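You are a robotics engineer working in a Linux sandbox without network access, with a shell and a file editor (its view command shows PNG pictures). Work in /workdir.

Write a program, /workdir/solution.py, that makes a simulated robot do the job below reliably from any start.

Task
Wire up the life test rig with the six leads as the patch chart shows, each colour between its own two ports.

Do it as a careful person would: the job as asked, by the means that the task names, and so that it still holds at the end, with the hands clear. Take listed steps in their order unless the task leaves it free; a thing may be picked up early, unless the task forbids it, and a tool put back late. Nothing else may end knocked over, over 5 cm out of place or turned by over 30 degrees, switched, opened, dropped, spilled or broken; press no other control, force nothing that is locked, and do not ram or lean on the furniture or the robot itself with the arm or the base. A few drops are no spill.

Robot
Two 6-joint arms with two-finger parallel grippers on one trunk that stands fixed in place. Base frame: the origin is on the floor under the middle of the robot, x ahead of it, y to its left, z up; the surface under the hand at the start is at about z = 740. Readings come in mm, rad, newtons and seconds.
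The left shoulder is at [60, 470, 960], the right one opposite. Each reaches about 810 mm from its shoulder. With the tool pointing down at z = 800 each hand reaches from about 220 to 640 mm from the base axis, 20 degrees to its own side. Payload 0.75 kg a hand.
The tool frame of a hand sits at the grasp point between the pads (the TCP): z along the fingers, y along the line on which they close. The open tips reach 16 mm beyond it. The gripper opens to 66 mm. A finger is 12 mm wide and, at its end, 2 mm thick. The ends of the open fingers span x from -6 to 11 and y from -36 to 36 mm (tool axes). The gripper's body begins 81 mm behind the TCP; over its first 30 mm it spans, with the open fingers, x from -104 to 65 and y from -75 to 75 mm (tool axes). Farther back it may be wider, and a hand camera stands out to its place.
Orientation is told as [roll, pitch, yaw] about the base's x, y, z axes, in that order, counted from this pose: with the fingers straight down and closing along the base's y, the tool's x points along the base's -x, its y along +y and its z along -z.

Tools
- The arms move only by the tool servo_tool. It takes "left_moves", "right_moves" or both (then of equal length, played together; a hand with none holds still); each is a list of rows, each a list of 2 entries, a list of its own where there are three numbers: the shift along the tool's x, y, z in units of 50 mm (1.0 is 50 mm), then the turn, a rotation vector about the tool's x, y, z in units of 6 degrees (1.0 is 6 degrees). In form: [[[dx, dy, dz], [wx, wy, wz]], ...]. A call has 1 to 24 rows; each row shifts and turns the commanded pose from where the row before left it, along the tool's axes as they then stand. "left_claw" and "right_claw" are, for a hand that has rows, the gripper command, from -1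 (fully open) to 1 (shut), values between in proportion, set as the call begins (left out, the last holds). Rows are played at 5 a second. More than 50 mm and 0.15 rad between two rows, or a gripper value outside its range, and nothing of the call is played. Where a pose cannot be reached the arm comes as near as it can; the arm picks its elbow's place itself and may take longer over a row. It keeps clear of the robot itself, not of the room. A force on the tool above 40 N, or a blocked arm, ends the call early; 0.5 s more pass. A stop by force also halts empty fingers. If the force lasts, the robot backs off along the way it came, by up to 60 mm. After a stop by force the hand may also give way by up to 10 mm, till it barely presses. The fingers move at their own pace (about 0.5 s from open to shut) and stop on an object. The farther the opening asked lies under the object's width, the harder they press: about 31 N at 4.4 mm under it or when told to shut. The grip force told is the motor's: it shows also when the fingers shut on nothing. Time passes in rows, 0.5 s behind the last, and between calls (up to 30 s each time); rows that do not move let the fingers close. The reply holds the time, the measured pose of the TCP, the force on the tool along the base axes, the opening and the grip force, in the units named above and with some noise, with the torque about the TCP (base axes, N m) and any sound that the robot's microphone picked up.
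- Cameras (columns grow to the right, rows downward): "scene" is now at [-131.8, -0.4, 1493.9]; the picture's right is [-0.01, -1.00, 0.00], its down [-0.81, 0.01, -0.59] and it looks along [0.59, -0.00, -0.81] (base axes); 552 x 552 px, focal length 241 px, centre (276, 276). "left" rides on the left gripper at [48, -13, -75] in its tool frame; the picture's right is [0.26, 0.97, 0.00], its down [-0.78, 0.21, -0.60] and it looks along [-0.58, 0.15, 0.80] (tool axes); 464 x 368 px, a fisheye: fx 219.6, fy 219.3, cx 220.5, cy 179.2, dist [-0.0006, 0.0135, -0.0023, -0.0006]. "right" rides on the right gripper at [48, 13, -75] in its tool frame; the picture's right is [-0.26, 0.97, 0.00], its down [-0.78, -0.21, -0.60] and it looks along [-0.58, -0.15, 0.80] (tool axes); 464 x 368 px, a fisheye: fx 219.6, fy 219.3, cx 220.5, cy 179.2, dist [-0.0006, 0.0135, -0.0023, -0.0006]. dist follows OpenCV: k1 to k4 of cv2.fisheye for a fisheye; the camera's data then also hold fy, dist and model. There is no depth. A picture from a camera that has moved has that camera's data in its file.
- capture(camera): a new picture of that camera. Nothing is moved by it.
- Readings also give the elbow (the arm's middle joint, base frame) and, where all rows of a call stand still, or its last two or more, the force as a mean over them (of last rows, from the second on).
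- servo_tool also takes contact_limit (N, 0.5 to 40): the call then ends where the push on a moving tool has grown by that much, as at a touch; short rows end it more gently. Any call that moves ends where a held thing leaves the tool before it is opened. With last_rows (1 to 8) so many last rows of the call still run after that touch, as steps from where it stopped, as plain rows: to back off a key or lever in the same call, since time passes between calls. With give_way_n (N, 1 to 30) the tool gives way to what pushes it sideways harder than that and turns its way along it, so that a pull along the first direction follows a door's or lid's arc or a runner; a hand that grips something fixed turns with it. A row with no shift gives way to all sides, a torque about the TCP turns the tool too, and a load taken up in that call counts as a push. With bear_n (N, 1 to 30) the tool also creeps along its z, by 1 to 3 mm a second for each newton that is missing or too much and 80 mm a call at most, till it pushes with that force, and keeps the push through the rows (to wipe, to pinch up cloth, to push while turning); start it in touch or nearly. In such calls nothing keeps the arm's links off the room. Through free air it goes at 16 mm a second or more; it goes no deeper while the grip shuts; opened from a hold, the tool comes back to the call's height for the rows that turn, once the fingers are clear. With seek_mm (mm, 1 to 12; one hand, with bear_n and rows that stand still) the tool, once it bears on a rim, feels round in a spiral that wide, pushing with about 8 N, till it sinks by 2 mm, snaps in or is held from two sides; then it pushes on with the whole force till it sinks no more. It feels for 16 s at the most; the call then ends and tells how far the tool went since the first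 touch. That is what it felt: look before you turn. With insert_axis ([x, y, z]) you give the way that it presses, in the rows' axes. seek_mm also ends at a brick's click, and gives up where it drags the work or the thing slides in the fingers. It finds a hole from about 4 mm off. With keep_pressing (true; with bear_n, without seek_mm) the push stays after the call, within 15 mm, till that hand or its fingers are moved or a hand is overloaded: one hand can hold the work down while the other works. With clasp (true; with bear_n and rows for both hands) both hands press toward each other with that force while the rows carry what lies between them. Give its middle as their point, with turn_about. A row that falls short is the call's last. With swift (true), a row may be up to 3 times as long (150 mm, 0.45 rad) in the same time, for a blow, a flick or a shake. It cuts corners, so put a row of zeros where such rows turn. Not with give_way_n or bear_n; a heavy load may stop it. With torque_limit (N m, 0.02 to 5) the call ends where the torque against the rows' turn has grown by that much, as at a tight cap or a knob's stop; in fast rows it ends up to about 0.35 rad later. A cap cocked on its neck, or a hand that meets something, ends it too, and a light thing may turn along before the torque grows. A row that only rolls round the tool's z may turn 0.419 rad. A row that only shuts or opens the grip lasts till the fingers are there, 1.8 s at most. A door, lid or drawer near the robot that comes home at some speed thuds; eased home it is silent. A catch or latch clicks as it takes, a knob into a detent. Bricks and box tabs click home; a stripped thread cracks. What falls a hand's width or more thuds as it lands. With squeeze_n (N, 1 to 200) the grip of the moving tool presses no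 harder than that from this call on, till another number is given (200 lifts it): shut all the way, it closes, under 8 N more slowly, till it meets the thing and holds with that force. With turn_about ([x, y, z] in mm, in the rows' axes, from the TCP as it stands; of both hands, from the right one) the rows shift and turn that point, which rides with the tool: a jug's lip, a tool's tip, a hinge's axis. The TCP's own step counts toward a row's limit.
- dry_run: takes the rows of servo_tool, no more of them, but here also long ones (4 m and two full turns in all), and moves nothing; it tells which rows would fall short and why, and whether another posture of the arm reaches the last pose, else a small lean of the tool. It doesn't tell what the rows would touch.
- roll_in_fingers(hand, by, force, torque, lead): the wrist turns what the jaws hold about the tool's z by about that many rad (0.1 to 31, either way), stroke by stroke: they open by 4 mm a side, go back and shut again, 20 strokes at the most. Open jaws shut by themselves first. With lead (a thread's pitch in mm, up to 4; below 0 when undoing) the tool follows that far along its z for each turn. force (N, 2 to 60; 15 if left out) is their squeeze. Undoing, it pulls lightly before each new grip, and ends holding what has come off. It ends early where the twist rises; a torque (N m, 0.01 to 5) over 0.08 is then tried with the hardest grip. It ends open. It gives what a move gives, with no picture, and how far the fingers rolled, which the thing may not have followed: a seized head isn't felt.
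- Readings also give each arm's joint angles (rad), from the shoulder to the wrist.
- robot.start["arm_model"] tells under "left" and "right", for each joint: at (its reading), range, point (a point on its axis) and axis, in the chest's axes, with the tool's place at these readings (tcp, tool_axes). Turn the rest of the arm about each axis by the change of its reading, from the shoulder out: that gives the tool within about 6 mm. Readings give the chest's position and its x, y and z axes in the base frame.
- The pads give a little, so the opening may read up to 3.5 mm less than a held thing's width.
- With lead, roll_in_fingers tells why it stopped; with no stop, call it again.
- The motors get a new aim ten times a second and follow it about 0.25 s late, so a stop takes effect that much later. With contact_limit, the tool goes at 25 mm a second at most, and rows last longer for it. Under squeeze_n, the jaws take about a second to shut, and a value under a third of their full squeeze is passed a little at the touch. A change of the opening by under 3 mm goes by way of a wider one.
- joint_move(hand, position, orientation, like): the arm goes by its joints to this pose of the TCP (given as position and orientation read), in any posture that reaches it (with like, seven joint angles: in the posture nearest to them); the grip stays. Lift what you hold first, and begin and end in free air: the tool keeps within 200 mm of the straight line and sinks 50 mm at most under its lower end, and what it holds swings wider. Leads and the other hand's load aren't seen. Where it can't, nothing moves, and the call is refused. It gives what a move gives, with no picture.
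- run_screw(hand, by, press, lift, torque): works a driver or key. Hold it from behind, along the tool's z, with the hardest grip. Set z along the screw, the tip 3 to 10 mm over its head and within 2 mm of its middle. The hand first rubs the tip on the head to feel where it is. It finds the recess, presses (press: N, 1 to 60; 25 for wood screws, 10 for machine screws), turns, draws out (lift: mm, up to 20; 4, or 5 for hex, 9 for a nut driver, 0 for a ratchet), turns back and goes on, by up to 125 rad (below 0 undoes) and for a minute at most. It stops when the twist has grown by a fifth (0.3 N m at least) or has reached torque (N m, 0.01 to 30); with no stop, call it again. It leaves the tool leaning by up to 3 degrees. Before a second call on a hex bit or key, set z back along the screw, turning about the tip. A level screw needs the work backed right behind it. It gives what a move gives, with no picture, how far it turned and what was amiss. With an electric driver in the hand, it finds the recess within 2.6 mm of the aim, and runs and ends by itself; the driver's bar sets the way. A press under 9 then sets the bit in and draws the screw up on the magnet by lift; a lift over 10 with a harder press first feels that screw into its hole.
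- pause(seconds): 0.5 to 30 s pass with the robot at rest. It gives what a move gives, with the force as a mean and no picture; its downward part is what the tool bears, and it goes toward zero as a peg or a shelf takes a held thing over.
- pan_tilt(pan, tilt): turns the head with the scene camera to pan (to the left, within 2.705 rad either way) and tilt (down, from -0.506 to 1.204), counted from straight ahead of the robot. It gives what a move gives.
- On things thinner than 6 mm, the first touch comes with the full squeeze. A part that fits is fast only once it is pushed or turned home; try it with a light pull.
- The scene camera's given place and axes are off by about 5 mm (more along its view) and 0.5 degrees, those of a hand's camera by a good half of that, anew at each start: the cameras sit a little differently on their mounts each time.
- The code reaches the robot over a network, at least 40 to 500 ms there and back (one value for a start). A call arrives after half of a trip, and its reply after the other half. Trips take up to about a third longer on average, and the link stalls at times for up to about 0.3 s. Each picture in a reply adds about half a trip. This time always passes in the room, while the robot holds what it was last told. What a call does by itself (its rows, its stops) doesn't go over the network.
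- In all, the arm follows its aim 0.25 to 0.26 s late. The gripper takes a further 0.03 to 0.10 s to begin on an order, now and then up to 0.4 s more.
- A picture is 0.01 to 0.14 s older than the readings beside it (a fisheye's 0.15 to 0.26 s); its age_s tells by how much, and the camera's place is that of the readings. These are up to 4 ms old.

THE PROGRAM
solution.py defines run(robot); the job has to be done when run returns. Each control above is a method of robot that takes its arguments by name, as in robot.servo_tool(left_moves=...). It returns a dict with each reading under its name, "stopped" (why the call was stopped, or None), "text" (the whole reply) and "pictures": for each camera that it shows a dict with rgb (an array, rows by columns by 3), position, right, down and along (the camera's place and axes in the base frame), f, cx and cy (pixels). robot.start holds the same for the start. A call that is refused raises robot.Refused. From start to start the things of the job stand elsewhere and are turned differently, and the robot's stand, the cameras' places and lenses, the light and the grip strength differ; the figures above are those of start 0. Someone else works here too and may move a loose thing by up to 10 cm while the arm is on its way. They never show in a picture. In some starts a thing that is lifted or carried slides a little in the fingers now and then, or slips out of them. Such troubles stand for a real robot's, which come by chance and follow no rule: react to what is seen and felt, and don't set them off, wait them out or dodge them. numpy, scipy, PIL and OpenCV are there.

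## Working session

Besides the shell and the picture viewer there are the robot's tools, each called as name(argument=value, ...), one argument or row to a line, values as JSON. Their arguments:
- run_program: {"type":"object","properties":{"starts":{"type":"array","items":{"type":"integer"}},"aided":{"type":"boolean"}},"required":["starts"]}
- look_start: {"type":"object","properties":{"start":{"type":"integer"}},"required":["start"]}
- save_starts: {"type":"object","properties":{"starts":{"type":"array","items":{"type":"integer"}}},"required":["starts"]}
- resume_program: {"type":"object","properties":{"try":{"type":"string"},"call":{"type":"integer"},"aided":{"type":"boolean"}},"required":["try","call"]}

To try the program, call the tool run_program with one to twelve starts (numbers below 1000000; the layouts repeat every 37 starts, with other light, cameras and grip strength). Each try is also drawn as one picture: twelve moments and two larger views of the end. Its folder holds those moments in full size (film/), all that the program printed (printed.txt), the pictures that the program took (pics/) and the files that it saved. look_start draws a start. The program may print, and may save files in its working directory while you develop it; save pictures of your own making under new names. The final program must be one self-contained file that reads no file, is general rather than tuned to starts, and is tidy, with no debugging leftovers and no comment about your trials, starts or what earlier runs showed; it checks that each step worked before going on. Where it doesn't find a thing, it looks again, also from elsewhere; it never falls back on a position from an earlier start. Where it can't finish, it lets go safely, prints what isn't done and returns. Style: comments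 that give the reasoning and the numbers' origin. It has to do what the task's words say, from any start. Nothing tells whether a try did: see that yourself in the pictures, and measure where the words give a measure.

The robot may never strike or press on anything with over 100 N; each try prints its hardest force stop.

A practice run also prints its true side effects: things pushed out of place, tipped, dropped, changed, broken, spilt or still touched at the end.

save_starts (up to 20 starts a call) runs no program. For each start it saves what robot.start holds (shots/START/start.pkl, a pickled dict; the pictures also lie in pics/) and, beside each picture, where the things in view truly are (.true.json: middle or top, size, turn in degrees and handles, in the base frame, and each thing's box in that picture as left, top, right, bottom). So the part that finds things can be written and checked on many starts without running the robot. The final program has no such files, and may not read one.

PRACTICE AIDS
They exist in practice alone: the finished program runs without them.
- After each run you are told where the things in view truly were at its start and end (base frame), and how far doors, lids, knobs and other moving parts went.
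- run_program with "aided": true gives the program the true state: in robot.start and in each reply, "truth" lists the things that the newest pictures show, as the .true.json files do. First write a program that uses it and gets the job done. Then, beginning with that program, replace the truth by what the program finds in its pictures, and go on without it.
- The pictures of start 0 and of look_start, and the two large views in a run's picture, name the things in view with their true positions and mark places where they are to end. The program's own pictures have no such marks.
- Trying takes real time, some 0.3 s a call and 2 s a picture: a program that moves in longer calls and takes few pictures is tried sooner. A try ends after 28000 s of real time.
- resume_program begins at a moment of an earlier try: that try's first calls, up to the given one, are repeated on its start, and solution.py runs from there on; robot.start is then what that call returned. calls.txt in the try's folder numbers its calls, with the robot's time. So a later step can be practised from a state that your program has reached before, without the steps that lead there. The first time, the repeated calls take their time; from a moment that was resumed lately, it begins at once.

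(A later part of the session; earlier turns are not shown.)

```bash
                beside = plug.place + corners((-12, -4, 4), (-13, -9, 0, 9, 13), (0,)) @ rot_z(plug.angle).T
                cost = 3 * (1 - plug.score) + 5 * ground.clutter(beside, 2, plug.colour).mean() + 0.8 * self.shunning(plug.place)
                cost += norm(socket.place - plug.place) / 300
                if not self.sockets(plug.colour, True):
                    cost += 3 * self.snagging((twins or [plug])[0].place, socket.place)
                direct = [arm for arm in takers if Grasp(arm).possible(self.bench, [plug.place], [plug.angle])[0]]
                options += [(cost + 0.2 * k, plug, socket, Grasp(arm), None) for k, arm in enumerate(direct)]
                options += [(cost + 1.5, plug, socket, None, (twins, takers))] * bool(takers and not direct)
        for _, plug, socket, grasp, needs in sorted(options, key=lambda option: option[0]):
            if grasp:
                return plug, socket, grasp, None, None
            cost, grasp, laid, taker = self.staging(plug, needs[0], self.givers(plug), needs[1], socket)
            note("staging", cost)
            if grasp:
                return plug, socket, grasp, laid, taker
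        return None

    # ---- taking, carrying and laying ----

    def touch_down(self, grasp, plug):
        """Lower the fingertips on to the bench, so that their height is certain, and stop pressing."""
        arm = grasp.arm
        stopped = arm.move(grasp.joints(plug, 20), step=15) or arm.move(grasp.joints(plug, 8), step=15)
        if not stopped and (arm.pose()[0] - grasp.pose(plug.place, plug.angle)[0])[2] < 14:
            arm.move(grasp.joints(plug, -6), step=5)
        arm.play([arm.rest()])
        miss = arm.pose()[0] - grasp.pose(plug.place, plug.angle)[0]
        note("touch", miss @ rot_z(plug.angle))
        # The bench's height is known to 3 mm, and another plug is 13 mm thick.
        if miss[2] > 7:
            arm.move(grasp.joints(plug, HOVER), step=15)
            raise Trouble("something lies under the fingers")

    def pick(self, grasp, plug):
        arm = grasp.arm
        self.shunned.append(plug.place)
        for _ in range(3):
            self.cell.travel(arm, grasp.joints(plug, HOVER), opening=JAWS)
            tag("hover")
            seen = Ground(arm.look(), plug.place, (22, 22), self.bench.solids + [Fingers(arm)]).plugs(plug.colour)
            note("hover", [(((p.place - plug.place) @ rot_z(plug.angle))[:2], wrap(p.angle - plug.angle), p.score) for p in seen])
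            if not seen:
                raise Trouble("the plug is gone")
            before, plug = plug, min(seen, key=lambda other: norm(other.place - plug.place))
            if not grasp.possible(self.bench, [plug.place], [plug.angle], 0, -3)[0]:
                raise Trouble("the plug lies otherwise than it seemed")
            if norm(plug.place - before.place) < 12 and abs(wrap(plug.angle - before.angle)) < 0.25:
                break
        self.touch_down(grasp, plug)
        arm.play([arm.aim], opening=0)
        # The pads give by 1 mm on a plug; a cable beside it adds 4 mm.
        if not 10 < arm.reading("opening") < 14:
            width = arm.reading("opening")
            arm.play([arm.aim], opening=JAWS)
            arm.move(grasp.joints(plug, HOVER), step=15)
            raise Trouble(f"the fingers closed to {width} mm, not on a plug")
        self.shunned.pop()
        self.cell.held = grasp
        grip = grasp.grip(plug, *arm.pose())
        if grasp.for_plugging:
            tag("grip", grip)
            first = grip  # DEV
            grip, contrast = measure_grip(arm.look(), *arm.pose(), grip, (6, 3.5))
            note("grip", first.tip, grip.tip, grip.along, contrast)
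        return grip

    def overhead(self, colour, end):
        """Places on an arch over the lead's seated plug. Carried along it, the cable is lifted clear
        and cannot catch on the other plugs."""
        start = self.cell.held.arm.pose()[0]
        arch = []
        for anchor in self.sockets(colour, True):
            for place in np.linspace(start, end, 6)[1:-1] * [1, 1, 0]:
                height = np.sqrt(max(TETHER ** 2 - norm((place - anchor.place)[:2]) ** 2, 0))
                arch.append(place + UP * max(anchor.place[2] + BODY + height, CRUISE))
        return arch if self.room(np.linspace(start, end, 20)).min() < 20 else []

    def lay(self, laid, via=None):
        grasp = self.cell.held
        self.shunned.append(laid.place)
        # Coming in along the pin draws the cable straight, so that it does not turn the plug afterwards.
        behind = Plug(laid.colour, laid.place - 45 * heading(laid.angle), laid.angle, 1.0)
        start = behind if grasp.possible(self.bench, [behind.place], [behind.angle], room=12)[0] else laid
        self.cell.travel(grasp.arm, grasp.joints(start, HOVER), via=via or self.overhead(laid.colour, laid.place))
        self.touch_down(grasp, laid)
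        grasp.arm.play([grasp.arm.aim], opening=JAWS)
        self.cell.held = None
        self.shunned.pop()
        grasp.arm.move(grasp.joints(laid, HOVER), step=15)

    def lay_anywhere(self, colour, shake=False):
        """Lay the held plug in the open. With `shake`, first lift the whole lead, so that its other
        plug comes out of wherever it is, and let that down in the open too."""
        grasp = self.cell.held
        tcp = grasp.arm.pose()[0]
        near, far = self.cell.front + 50, 500
        places = level_grid(((near + far) / 2, 40), ((far - near) / 2, 440), TABLE + THICK / 2, 20.0).reshape(-1, 3)
        cost = 3 * np.maximum(90 - self.room(places), 0) + 900 * self.ground.clutter(places, 25) + 300 * self.shunning(places)
        free = self.room(places) > 35
        for anchor in self.sockets(colour, True):
            free &= norm(places - anchor.place, axis=-1) < TETHER
        landing, via = tcp, None
        if shake:
            landing = places[np.argmin(cost + 3 * np.abs(norm((places - grasp.arm.shoulder)[:, :2], axis=1) - 330) + 2 * np.maximum(near + 80 - places[:, 0], 0))]
            free &= np.abs(norm(places - landing, axis=1) - 180) < 80
            # Cable and plug hang 460 mm down.
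            via = [np.r_[place[:2], TABLE + height] for place, height in ((tcp, 350), (tcp, 540), (landing, 540), (landing, 400))]
        angles = bearing(places - landing)
        for turn in (0, 0.8, -0.8, 1.6, -1.6):
            fits = free & grasp.possible(self.bench, places, angles + turn, room=10)
            if fits.any():
                k = np.argmin(np.where(fits, cost + 0.3 * norm(places - tcp, axis=1), np.inf))
                return self.lay(Plug(colour, places[k], angles[k] + turn, 1.0), via)
        raise Trouble("no room to lay the plug")

    def let_go(self, colour):
        """Free the hand after trouble."""
        for _ in range(2):
            if self.cell.held and self.cell.held.arm.reading("opening") > 8:
                try:
                    self.lay_anywhere(colour)
                except Trouble as trouble:
                    note("TROUBLE laying", trouble)
        if self.cell.held:
            arm, self.cell.held = self.cell.held.arm, None
            arm.play([arm.rest()], opening=JAWS)

    # ---- the whole ----

    def advance(self, colour, hint):
        """Plug in one plug of a lead, or lay it ready. Gives where to look next, if that is known."""
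        plan = next(filter(None, (self.plan(plugs, ground) for plugs, ground in self.search(colour, hint))), None)
        if not plan:
            raise Trouble("no plug to be had")
        plug, socket, grasp, laid, taker = plan
        note("plan", str(socket), grasp.arm.side, plug.place[:2], plug.angle, grasp.tilt, laid and (laid.place[:2], laid.angle, taker.side))
        grip = self.pick(grasp, plug)
        if laid:
            self.lay(laid)
            return laid.place, [taker, grasp.arm]
        insertion = Insertion(self.cell, grasp.arm, socket, grip)
        note("insert", insertion.posture)
        insertion.approach(self.overhead(colour, socket.place))
        insertion.run()
        return None

    def shake_out(self, colour):
        """Get at a plug that cannot be seen or taken by pulling its seated twin and lifting the lead by it."""
        for socket in self.sockets(colour, True):
            note("SHAKE", str(socket))
            Insertion(self.cell, socket.hold[0], socket, socket.hold[2]).undo()
            self.lay_anywhere(colour, shake=True)

    def wire(self, colour):
        hint, troubles = None, 0
        self.shunned = []
        for _ in range(12):
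            if not self.sockets(colour, False) or troubles > 4:
                return
            note("==", colour)
            try:
                if troubles == 3:
                    troubles += 1
                    self.shake_out(colour)
                hint = self.advance(colour, hint)
            except Trouble as trouble:
                note("TROUBLE", trouble)
                hint, troubles = None, troubles + 1
                self.let_go(colour)

    def work(self):
        for _ in range(2):
            for colour in reversed(self.cell.rows):
                self.wire(colour)
        self.cell.overview()
E
cat > dev.py <<'E'
import sys,time,pickle,glob,os,traceback
INK_SCALE=4
for f in sorted(glob.glob('/workdir/src/*.py')):
    exec(compile(open(f).read(),f,'exec'))
np.set_printoptions(precision=2,suppress=True,linewidth=250)
PN={'sample':['EARTH','FEED','A','B','C'],'battery':['EARTH','POS','NEG'],'counter':['COM','1','2','3']}
def mk(f='/workdir/tpl4.pkl'):
    T=pickle.load(open(f,'rb')); B=[]
    for n,o in T.items():
        b=Box(n,[o['D'],o['W'],o['H']],o['pitch'],o['row'],PN[n],o['ink']); b.pose=o['pose'].copy(); B.append(b)
    return B
def fmt(a):
    if isinstance(a,np.ndarray): return '('+' '.join(('%.0f' if abs(x)>=50 else '%.1f' if abs(x)>=3 else '%.2f')%x for x in a.ravel())+')'
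    if isinstance(a,(list,tuple)): return '['+' '.join(map(fmt,a))+']'
    if isinstance(a,(float,np.floating)): return '%.2f'%a
    return str(a)
class Cap(BaseException): pass
L=None
def note(*a):
    if L is None: return
    if a[0]=='plan': L.now=a[1]
    if a[0]=='==': L.keep()
    L.say(*a)
def tag(t,grip=None):
    if L is not None: L.tag,L.grip=t,grip
class DevLink(Link):
    def __init__(s,robot,cap=1e9):
        super().__init__(robot); s.n=0; s.k=0; s.tag=''; s.grip=None; s.now=''; s.f=open('log.txt','w'); s.pf=open('pics.pkl','wb'); s.cell=None; s.cap=cap
    def say(s,*a): print(*map(fmt,a),file=s.f,flush=True)
    def keep(s):
        c=s.cell
        st=dict(arms=[(a.error,a.lead,a.aim,a.shoulder) for a in c.arms],boxes=[b.pose for b in c.bench.boxes],chart=c.bench.chart,rows=c.rows,
                sockets=[(x.colour,x.filled,x.hold and (x.hold[0].side,x.hold[1],x.hold[2].tip,x.hold[2].along)) for x in c.bench.sockets],shift=c.head_shift,front=c.front,parked=[a in c.parked for a in c.arms])
        pickle.dump(st,open(f'state{s.n}.pkl','wb'))
    def call(s,name,**k):
        if s.readings['clock']>s.cap: raise Cap()
        r=super().call(name,**k); s.n+=1
        if 'left_position' in r:
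            ex=[l[:110] for l in r['text'].split('\n') if l.startswith('heard')]
            for h in('left','right'):
                if h+'_moves' in k or k.get('hand')==h:
                    s.say(f"    #{s.n} [{r['clock']}] {h[0]} n={len(k.get(h+'_moves',[]))}",np.array(r[h+'_position']),'F',np.array(r[h+'_ft_force']).round(),'op',r[h+'_opening'],('STOP '+r['stopped'][:110]) if r['stopped'] else '',ex or '')
        if name=='capture':
            p=dict(r['pictures'][k['camera']]); p['tag']=s.tag; p['cam']=k['camera']; p['truth']=r.get('truth'); p['state']={a:b for a,b in s.readings.items() if a not in('pictures','truth','text','arm_model')}
            c=s.cell; p['extra']=None
            if c:
                p['boxes']=[b.pose.copy() for b in c.bench.boxes]; p['chart']=c.bench.chart; p['filled']=[x.filled for x in c.bench.sockets]; p['job']=s.now
                if k['camera']=='scene': v=View(p).moved(c.head_shift)
                else:
                    a=c.arms[k['camera']=='right']; v=a.view(p); p['pose']=a.pose()
                    if s.grip: p['extra']=(s.now.split()[0],*a.pose(),s.grip.tip,s.grip.along)
                p['view']=(v.position,v.axes)
            p['rgb']=cv2.imencode('.png',p['rgb'])[1]; pickle.dump(p,s.pf); s.pf.flush()
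            s.say(f'    #{s.n} pic',s.k,k['camera'],s.tag); s.k+=1; s.tag=''; s.grip=None
        return r
def restore(cell,state):
    st=pickle.load(open(state,'rb'))
    for a,x,p in zip(cell.arms,st['arms'],st['parked']):
        a.error,a.lead,a.aim,a.shoulder=x
        if p: cell.parked.add(a)
    for b,x in zip(cell.bench.boxes,st['boxes']): b.pose=x
    for b,x in zip(cell.bench.sockets,st['sockets']):
        b.colour,b.filled=x[:2]
        if len(x)>2 and x[2]: b.hold=(cell.arms[x[2][0]=='right'],x[2][1],Grip(*x[2][2:]))
    cell.bench.chart,cell.head_shift,cell.front,cell.rows=st['chart'],st['shift'],st['front'],st.get('rows',['red','green','black','yellow','blue','white']); cell.bench.rebuild()
def go(robot,cap=1e9,state=None,todo=None):
    global L
    L=link=DevLink(robot,cap); t=time.process_time()
    if 'arm_model' not in link.readings: link.readings=dict(link.readings,arm_model=pickle.load(open('/workdir/shots/0/start.pkl','rb'))['arm_model'])
    cell=link.cell=Cell(link,mk())
    try:
        if state: restore(cell,state)
        else: cell.prepare()
        (todo or Job.work)(Job(cell))
    except Cap: link.say('CAP')
    except BaseException: link.say('CRASH',traceback.format_exc())
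    n=sum(x.filled for x in cell.bench.sockets)
    link.say('END',n,'t',link.readings['clock'],'cpu',time.process_time()-t)
    print('filled',n)
E
python3 -c "
from dev import *
print(len(hand_shape(1,27)[1]))"
```

```text
456
```

```bash
cd /workdir && ls && wc -l src/*.py dev.py && cat dev.py && cat src/a_geom.py src/b_arm.py
```

```text
__pycache__
ba.pkl
ba.py
ba2.py
boxes.pkl
crop.py
dev.py
errm.py
exp_pick.py
held.pkl
kin.py
lib0.py
mk0.py
mk1.py
mk3.py
old
pics
rep.py
runs
sh.py
sheet.py
shots
solution.py
src
start0
stiff.py
stiff2.py
t_blk.py
t_box.py
t_chart0.py
t_chart1.py
t_chart2.py
t_col.py
t_fin.py
t_front.py
t_hand.py
t_held.py
t_held2.py
t_held3.py
t_lay.py
t_plug.py
t_raw.py
t_reach.py
t_seat.py
t_seat2.py
tpl0.pkl
tpl1.pkl
tpl2.pkl
tpl3.pkl
tpl4.pkl
trk.pkl
trk.py
v
zoom.py
zz.py
  147 src/a_geom.py
  210 src/b_arm.py
  184 src/c_box.py
   40 src/d_survey.py
  120 src/e_plug.py
   95 src/f_chart.py
  143 src/g_hand.py
   34 src/h_held.py
  131 src/i_cell.py
  214 src/j_insert.py
  289 src/k_job.py
   79 dev.py
 1686 total
import sys,time,pickle,glob,os,traceback
INK_SCALE=4
for f in sorted(glob.glob('/workdir/src/*.py')):
    exec(compile(open(f).read(),f,'exec'))
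np.set_printoptions(precision=2,suppress=True,linewidth=250)
PN={'sample':['EARTH','FEED','A','B','C'],'battery':['EARTH','POS','NEG'],'counter':['COM','1','2','3']}
def mk(f='/workdir/tpl4.pkl'):
    T=pickle.load(open(f,'rb')); B=[]
    for n,o in T.items():
        b=Box(n,[o['D'],o['W'],o['H']],o['pitch'],o['row'],PN[n],o['ink']); b.pose=o['pose'].copy(); B.append(b)
    return B
def fmt(a):
    if isinstance(a,np.ndarray): return '('+' '.join(('%.0f' if abs(x)>=50 else '%.1f' if abs(x)>=3 else '%.2f')%x for x in a.ravel())+')'
    if isinstance(a,(list,tuple)): return '['+' '.join(map(fmt,a))+']'
    if isinstance(a,(float,np.floating)): return '%.2f'%a
    return str(a)
class Cap(BaseException): pass
L=None
def note(*a):
    if L is None: return
    if a[0]=='plan': L.now=a[1]
    if a[0]=='==': L.keep()
    L.say(*a)
def tag(t,grip=None):
    if L is not None: L.tag,L.grip=t,grip
class DevLink(Link):
    def __init__(s,robot,cap=1e9):
        super().__init__(robot); s.n=0; s.k=0; s.tag=''; s.grip=None; s.now=''; s.f=open('log.txt','w'); s.pf=open('pics.pkl','wb'); s.cell=None; s.cap=cap
    def say(s,*a): print(*map(fmt,a),file=s.f,flush=True)
    def keep(s):
        c=s.cell
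        st=dict(arms=[(a.error,a.lead,a.aim,a.shoulder) for a in c.arms],boxes=[b.pose for b in c.bench.boxes],chart=c.bench.chart,rows=c.rows,
                sockets=[(x.colour,x.filled,x.hold and (x.hold[0].side,x.hold[1],x.hold[2].tip,x.hold[2].along)) for x in c.bench.sockets],shift=c.head_shift,front=c.front,parked=[a in c.parked for a in c.arms])
        pickle.dump(st,open(f'state{s.n}.pkl','wb'))
    def call(s,name,**k):
        if s.readings['clock']>s.cap: raise Cap()
        r=super().call(name,**k); s.n+=1
        if 'left_position' in r:
            ex=[l[:110] for l in r['text'].split('\n') if l.startswith('heard')]
            for h in('left','right'):
                if h+'_moves' in k or k.get('hand')==h:
                    s.say(f"    #{s.n} [{r['clock']}] {h[0]} n={len(k.get(h+'_moves',[]))}",np.array(r[h+'_position']),'F',np.array(r[h+'_ft_force']).round(),'op',r[h+'_opening'],('STOP '+r['stopped'][:110]) if r['stopped'] else '',ex or '')
        if name=='capture':
            p=dict(r['pictures'][k['camera']]); p['tag']=s.tag; p['cam']=k['camera']; p['truth']=r.get('truth'); p['state']={a:b for a,b in s.readings.items() if a not in('pictures','truth','text','arm_model')}
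            c=s.cell; p['extra']=None
            if c:
                p['boxes']=[b.pose.copy() for b in c.bench.boxes]; p['chart']=c.bench.chart; p['filled']=[x.filled for x in c.bench.sockets]; p['job']=s.now
                if k['camera']=='scene': v=View(p).moved(c.head_shift)
                else:
                    a=c.arms[k['camera']=='right']; v=a.view(p); p['pose']=a.pose()
                    if s.grip: p['extra']=(s.now.split()[0],*a.pose(),s.grip.tip,s.grip.along)
                p['view']=(v.position,v.axes)
            p['rgb']=cv2.imencode('.png',p['rgb'])[1]; pickle.dump(p,s.pf); s.pf.flush()
            s.say(f'    #{s.n} pic',s.k,k['camera'],s.tag); s.k+=1; s.tag=''; s.grip=None
        return r
def restore(cell,state):
    st=pickle.load(open(state,'rb'))
    for a,x,p in zip(cell.arms,st['arms'],st['parked']):
        a.error,a.lead,a.aim,a.shoulder=x
        if p: cell.parked.add(a)
    for b,x in zip(cell.bench.boxes,st['boxes']): b.pose=x
    for b,x in zip(cell.bench.sockets,st['sockets']):
        b.colour,b.filled=x[:2]
        if len(x)>2 and x[2]: b.hold=(cell.arms[x[2][0]=='right'],x[2][1],Grip(*x[2][2:]))
    cell.bench.chart,cell.head_shift,cell.front,cell.rows=st['chart'],st['shift'],st['front'],st.get('rows',['red','green','black','yellow','blue','white']); cell.bench.rebuild()
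def go(robot,cap=1e9,state=None,todo=None):
    global L
    L=link=DevLink(robot,cap); t=time.process_time()
    if 'arm_model' not in link.readings: link.readings=dict(link.readings,arm_model=pickle.load(open('/workdir/shots/0/start.pkl','rb'))['arm_model'])
    cell=link.cell=Cell(link,mk())
    try:
        if state: restore(cell,state)
        else: cell.prepare()
        (todo or Job.work)(Job(cell))
    except Cap: link.say('CAP')
    except BaseException: link.say('CRASH',traceback.format_exc())
    n=sum(x.filled for x in cell.bench.sockets)
    link.say('END',n,'t',link.readings['clock'],'cpu',time.process_time()-t)
    print('filled',n)
import base64
import functools
import itertools

import cv2
import numpy as np
from scipy import ndimage
from scipy.optimize import least_squares, linear_sum_assignment, minimize
from scipy.spatial import ConvexHull
from scipy.spatial.transform import Rotation

# ---------------------------------------------------------------------------
# Geometry. Lengths are in mm and angles in rad, in the base frame.
# ---------------------------------------------------------------------------
rad = np.radians
norm = np.linalg.norm
UP = np.array([0.0, 0.0, 1.0])
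TABLE = 740.0  # height of the bench top


def rot_x(a):
    return np.array([[1, 0, 0], [0, np.cos(a), -np.sin(a)], [0, np.sin(a), np.cos(a)]])


def rot_y(a):
    return np.array([[np.cos(a), 0, np.sin(a)], [0, 1, 0], [-np.sin(a), 0, np.cos(a)]])


def rot_z(a):
    return np.array([[np.cos(a), -np.sin(a), 0], [np.sin(a), np.cos(a), 0], [0, 0, 1]])


def rot_of(vector):
    return cv2.Rodrigues(np.array(vector, float))[0]


def vector_of(rotation):
    return Rotation.from_matrix(rotation).as_rotvec()


def wrap(a):
    return (a + np.pi) % (2 * np.pi) - np.pi


def unit(v):
    return v / (norm(v, axis=-1, keepdims=True) + 1e-12)


def heading(a):
    return np.stack([np.cos(a), np.sin(a), np.zeros_like(a, float)], -1)


def bearing(v):
    return np.arctan2(v[..., 1], v[..., 0])


def tool_axes(yaw, pitch=0.0, roll=0.0):
    """The tool's axes, as columns, for an orientation as the robot tells it."""
    return rot_z(yaw) @ rot_y(pitch) @ rot_x(roll) @ np.diag([-1.0, 1.0, -1.0])


class View:
    """A picture with its lens, seen from a pose (axes: right, down, along)."""

    def __init__(self, picture, position=None, axes=None):
        self.picture = picture
        self.rgb = picture["rgb"]
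        if position is None:
            position = picture["position"]
            u, _, vt = np.linalg.svd(np.array([picture[k] for k in ("right", "down", "along")]).T)
            axes = u @ vt
        self.position, self.axes = np.array(position, float), axes
        self.focal = np.array([picture["f"], picture.get("fy", picture["f"])])
        self.centre = np.array([picture["cx"], picture["cy"]])
        self.dist = picture["dist"] if picture.get("model") == "fisheye" else None

    def moved(self, change):
        """The same picture from a pose shifted by change[:3] and turned by change[3:]."""
        return View(self.picture, self.position + change[:3], rot_of(change[3:]) @ self.axes)

    def stretch(self, angle):
        a, k = angle * angle, self.dist
        return 1 + a * (k[0] + a * (k[1] + a * (k[2] + a * k[3])))

    def pixels(self, points):
        v = (np.asarray(points, float) - self.position) @ self.axes
        if self.dist is None:
            return self.centre + self.focal * v[..., :2] / np.maximum(v[..., 2:], 1e-3)
        r = np.hypot(v[..., :1], v[..., 1:2]) + 1e-9
        angle = np.minimum(np.arctan2(r, v[..., 2:]), 1.7)
        return self.centre + self.focal * v[..., :2] * (angle * self.stretch(angle) / r)

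    def rays(self, pixels):
        p = (np.asarray(pixels, float) - self.centre) / self.focal
        if self.dist is None:
            return unit(np.concatenate([p, np.ones_like(p[..., :1])], -1)) @ self.axes.T
        r = np.hypot(p[..., :1], p[..., 1:]) + 1e-9
        angle = r
        for _ in range(4):
            angle = r / self.stretch(angle)
        return np.concatenate([p * np.sin(angle) / r, np.cos(angle)], -1) @ self.axes.T

    def on_level(self, pixels, z):
        """Where the pixels' rays meet the level plane at height z."""
        d = self.rays(pixels)
        return self.position + d * (z - self.position[2]) / np.minimum(d[..., 2:], -1e-3)

    def shows(self, pixels, margin=0):
        """Which pixels lie in the picture; a fisheye's image circle ends 1.1 rad off its axis."""
        size = np.array(self.rgb.shape[1::-1])
        ok = np.all((pixels >= margin) & (pixels <= size - 1 - margin), -1)
        if self.dist is not None:
            ok &= norm(pixels - self.centre, axis=-1) < 1.1 * self.focal[0] - margin
        return ok

    def sample(self, image, points):
        """Values of an image at a two-dimensional array of points in space."""
        uv = self.pixels(points).astype(np.float32)
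        return cv2.remap(image, uv, None, cv2.INTER_LINEAR, borderMode=cv2.BORDER_REPLICATE)

    def grey(self):
        return self.rgb.astype(np.float32).mean(2)


class Solid:
    """A convex thing, given by its corners."""

    def __init__(self, corners):
        self.planes = np.unique(ConvexHull(corners).equations.round(6), axis=0)

    def heights(self, points):
        return np.asarray(points) @ self.planes[:, :3].T + self.planes[:, 3]

    def gap(self, points):
        """How far points lie outside, at least."""
        return functools.reduce(np.maximum, (points @ plane[:3] + plane[3] for plane in self.planes))

    def hides(self, eye, points, margin=0.0):
        start, end = self.heights(eye) - margin, self.heights(points) - margin
        crossing = start / np.where(np.abs(start - end) < 1e-9, 1e-9, start - end)
        enters = np.where(start > 0, np.where(end > 0, 2, crossing), 0).max(-1)
        leaves = np.where((start <= 0) & (end > 0), crossing, 1).min(-1)
        return enters < leaves


def corners(xs, ys, zs):
    return np.array(list(itertools.product(xs, ys, zs)), float)
# ---------------------------------------------------------------------------
# The arms: turn, shoulder, elbow, then a roll-pitch-roll wrist. Link lengths
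# and ranges are those of robot.start["arm_model"].
# ---------------------------------------------------------------------------
UPPER_ARM, FOREARM, HAND = 305.9, 300.0, 199.7
CRANK = np.arctan2(60, 300)  # the elbow sits 60 mm off the upper arm's line
# The elbow is straight at 0.2 rad; near there its friction reads as a force that stops the arm.
LOWEST = np.array([-3.0, -1.75, 0.55, -2.9, 0.27, -3.02])
HIGHEST = np.array([3.0, 1.17, 3.05, 2.9, 2.16, 3.02])
# What a plan keeps clear of those limits, so that a closer look may still shift a pose by 15 mm.
SPARE = np.array([0.1, 0.06, 0.18, 0.1, 0.07, 0.12])
# How far a joint's aim runs ahead of it when it turns backward and forward (friction and sag).
LEAD = np.array([[-3, -45, -10, -6, -6, -6], [3, -3, 2, 6, 6, 6]]) / 1000
STIFFNESS = np.array([130, 190, 400, 100, 130, 50.0])  # N m per rad, from how far pushed joints give
# Spread of what the readings get wrong: six joint zeros, the shoulder's place, and the camera's
# place and turn on its mount.
ARM_SPREAD = np.r_[0.01, 0.02, 0.03, 0.08, 0.05, 0.05, [3.0] * 3, [3.0] * 3, [0.007] * 3]


def chain(q):
    """The TCP (from the shoulder), the tool's axes, and each joint's place and axis."""
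    turn = rot_z(q[0])
    elbow = turn @ rot_y(q[1] + CRANK)[:, 2] * UPPER_ARM
    fore = turn @ rot_y(q[1] + q[2])
    wrist = elbow + fore[:, 2] * FOREARM
    rolled = fore @ rot_z(q[3])
    axes = rolled @ rot_y(q[4]) @ rot_z(q[5])
    places = np.array([np.zeros(3), np.zeros(3), elbow, wrist, wrist, wrist])
    spins = np.array([UP, turn[:, 1], turn[:, 1], fore[:, 2], rolled[:, 1], axes[:, 2]])
    return wrist + axes[:, 2] * HAND, axes, places, spins


def posture(tcp, axes):
    """Joint angles for one or many tool poses (from the shoulder), wrist bent forward; NaN if out of reach."""
    wrist = tcp - axes[..., 2] * HAND
    r = norm(wrist, axis=-1)
    r = np.where((r > 60) & (r < UPPER_ARM + FOREARM - 1), r, np.nan)
    lift = np.arccos((UPPER_ARM ** 2 + r * r - FOREARM ** 2) / (2 * UPPER_ARM * r))
    bend = np.arccos((r * r - UPPER_ARM ** 2 - FOREARM ** 2) / (2 * UPPER_ARM * FOREARM))
    turn, shoulder, elbow = bearing(wrist), np.arccos(wrist[..., 2] / r) - lift - CRANK, bend + CRANK
    pitch = (shoulder + elbow)[..., None]
    side, fore = heading(turn + np.pi / 2), np.sin(pitch) * heading(turn) + np.cos(pitch) * UP
    m = np.stack([np.cross(side, fore), side, fore], -2) @ axes
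    return np.stack([turn, shoulder, elbow, bearing(m[..., 2]), np.arccos(np.clip(m[..., 2, 2], -1, 1)),
                     np.arctan2(m[..., 2, 1], -m[..., 2, 0])], -1)


class Trouble(Exception):
    """A step did not work out; the job goes on from a fresh look."""


class Link:
    """The robot, with its newest readings and a count of the snaps that it has heard."""

    def __init__(self, robot):
        self.robot, self.readings, self.snaps = robot, robot.start, 0

    def call(self, name, **arguments):
        try:
            reply = getattr(self.robot, name)(**arguments)
        except self.robot.Refused as refusal:
            raise Trouble(f"the robot refused {name}: {refusal}") from None
        if "left_position" in reply:
            self.readings = reply
        self.snaps += any(line.startswith("heard") and "snap" in line for line in reply.get("text", "").splitlines())
        return reply

    def capture(self, camera):
        return self.call("capture", camera=camera)["pictures"][camera]


class Arm:
    """One arm. Joint angles are as read; poses are true ones, corrected by `error`."""

    def __init__(self, link, side):
        self.link, self.side = link, side
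        self.sign = 1 if side == "right" else -1
        self.shoulder = np.add(link.readings["chest position"], link.readings["arm_model"][side]["point"][1])
        self.error = np.zeros(len(ARM_SPREAD))
        self.lead = LEAD.copy()
        self.update()
        self.aim = self.q.copy()

    def reading(self, name):
        return self.link.readings[f"{self.side}_{name}"]

    def update(self):
        """Take the joint angles from the readings, sharpened by the steadier reading of the pose."""
        j = self.reading("joint angles")
        q = np.array([self.sign * j[0], j[1], j[3], self.sign * j[4], j[5], self.sign * j[6]])
        roll, pitch, yaw = self.reading("orientation")
        tcp, axes, places, spins = chain(q)
        jac = np.c_[np.cross(spins, tcp - places), HAND * spins].T
        miss = np.r_[self.reading("position") - self.shoulder - tcp, HAND * vector_of(tool_axes(yaw, pitch, roll) @ axes.T)]
        self.q = q + np.linalg.solve(jac.T @ jac + 50 ** 2 * np.eye(6), jac.T @ miss)

    def pose(self, q=None, error=None):
        error = self.error if error is None else error
        tcp, axes = chain((self.q if q is None else q) + error[:6])[:2]
        return self.shoulder + error[6:9] + tcp, axes

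    def point(self, local, q=None):
        tcp, axes = self.pose(q)
        return tcp + np.asarray(local) @ axes.T

    def view(self, picture, q=None, error=None):
        """A picture of this hand's camera, from where the camera truly was."""
        q, error = self.q if q is None else q, self.error if error is None else error
        told, (told_tcp, told_axes), (tcp, axes) = View(picture), chain(q)[:2], self.pose(q, error)
        mount = (told.position - self.shoulder - told_tcp) @ told_axes + error[9:12]
        return View(picture, tcp + axes @ mount, axes @ rot_of(error[12:]) @ told_axes.T @ told.axes)

    def look(self):
        # A picture can be 0.26 s older than the readings, so the arm must have come to rest.
        self.play([self.aim])
        return self.view(self.link.capture(self.side))

    def joints_for(self, tcp, axes, spare=SPARE):
        """Joint angles for one or many tool poses, and whether the arm reaches them."""
        q = posture(tcp - self.shoulder - self.error[6:9], axes) - self.error[:6]
        return q, np.all((q > LOWEST + spare) & (q < HIGHEST - spare), -1)

    def bring(self, q, local, place, along=None, toward=None, ease=(1, 1, 1, 0, 0, 0)):
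        """Change q little, so that a point of the tool gets to a place, and its line `along` points
        `toward`. `ease` tells how freely each joint may take part. Near the stretched wrist, where
        the plugs go in, this stays tame while a full pose would spin the forearm."""
        q, ease = np.array(q, float), np.array(ease, float)
        for _ in range(12):
            tcp, axes, places, spins = chain(q + self.error[:6])
            point = tcp + axes @ local
            jac, miss = np.cross(spins, point - places).T, place - self.shoulder - self.error[6:9] - point
            if along is not None:
                jac = np.r_[jac, 100 * np.cross(spins, axes @ along).T]
                miss = np.r_[miss, 100 * (toward - axes @ along)]
            jac = jac * ease
            step = ease * np.linalg.solve(jac.T @ jac + 9 * np.eye(6), jac.T @ miss)
            q += step * min(1, 0.3 / (np.abs(step).max() + 1e-9))
            if np.abs(step).max() < 1e-4:
                break
        return q

    def way(self, start, goal, step=30.0):
        """Joint angles from start to goal: the wrist turns evenly while the TCP goes straight."""
        a, b = self.pose(start)[0], self.pose(goal)[0]
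        count = int(max(norm(b - a) / step, norm(goal - start) / 0.14)) + 1
        while True:
            way = [self.bring(start + (goal - start) * t, np.zeros(3), a + (b - a) * t) for t in np.arange(1, count) / count]
            way = [q if q[2] > LOWEST[2] - 0.1 else start + (goal - start) * (i + 1) / count for i, q in enumerate(way)]
            if self.strain([start] + way + [goal]) < 1:
                return way + [goal]
            count += 1 + count // 5

    @staticmethod
    def rows(way):
        poses = [chain(q)[:2] for q in way]
        return [[list((p1 - p0) @ r0 / 50), list(vector_of(r0.T @ r1) / rad(6))]
                for (p0, r0), (p1, r1) in zip(poses, poses[1:])]

    def strain(self, way):
        """The longest row of a way, as a share of what is safe: 1 unit (50 mm) and 1.43 units (0.15 rad) are allowed."""
        return np.max(norm(self.rows(way), axis=2) / [0.95, 1.35])

    def play(self, way, opening=None, **options):
        """Aim at these joint angles in turn. Gives why the arm was stopped, or None."""
        way = [q for a, b in zip([self.aim, *way], way) for q in np.linspace(a, b, 2 + int(self.strain([a, b]) ** 1.3))[1:]]
        if opening is not None:
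            options[self.side + "_claw"] = 1 - opening / 33
        for first in range(0, len(way), 24):
            part = list(way[first:first + 24])
            stopped = self.link.call("servo_tool", **{self.side + "_moves": self.rows([self.aim] + part)}, **options)["stopped"]
            self.update()
            self.aim = np.array(self.q if stopped else part[-1])
            if stopped:
                return stopped
        return None

    def jump(self, q):
        """Go by the robot's own joint_move. Rows count from the commanded pose, which the robot
        does not tell; after this move it is known."""
        tcp, axes = chain(q)[:2]
        yaw, pitch, roll = Rotation.from_matrix(axes @ tool_axes(0)).as_euler("ZYX")
        stopped = self.link.call("joint_move", hand=self.side, position=list(self.shoulder + tcp), orientation=[roll, pitch, yaw],
                                 like=[self.sign * q[0], q[1], 0.0, q[2], self.sign * q[3], q[4], self.sign * q[5]])["stopped"]
        self.update()
        self.aim = np.array(self.q if stopped else q)

    def move(self, *goals, step=30.0, **options):
        """Go through these joint angles; at the last, each joint is aimed beyond its goal by what
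        friction holds back. Gives why the arm was stopped, or None."""
        change = goals[-1] - ([self.q] + list(goals))[-2]
        side, joints = (change > 0).astype(int), np.arange(6)
        moving = (np.abs(change) > 0.0006) | (len(goals) > 1)
        aims = [self.aim] + [q + self.lead.mean(0) for q in goals[:-1]] + [np.where(moving, goals[-1] + self.lead[side, joints], self.aim)]
        stopped = self.play([q for a, b in zip(aims, aims[1:]) for q in self.way(a, b, step)], **options)
        if not stopped:
            moving &= np.abs(change) > 0.01 * (len(goals) > 1)
            seen = np.clip(self.aim - self.q, LEAD[side, joints] - 0.015, LEAD[side, joints] + 0.015)
            self.lead[side[moving], joints[moving]] = seen[moving]
        return stopped

    def pushing(self, q, local, force):
        """The aim at which the arm, standing at q, puts this force (N) on a point of the tool."""
        tcp, axes, places, spins = chain(q)
        return q + np.cross(spins, tcp + axes @ local - places) @ force / 1000 / STIFFNESS

    def rest(self):
        """Aim where the arm stands, so that it stops pressing on what it touches."""
        self.lead = LEAD.copy()
        reach = norm(chain(self.q)[0][:2])
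        return self.q + [0, -0.02 * reach / 650, -0.004, 0, 0, 0]
```

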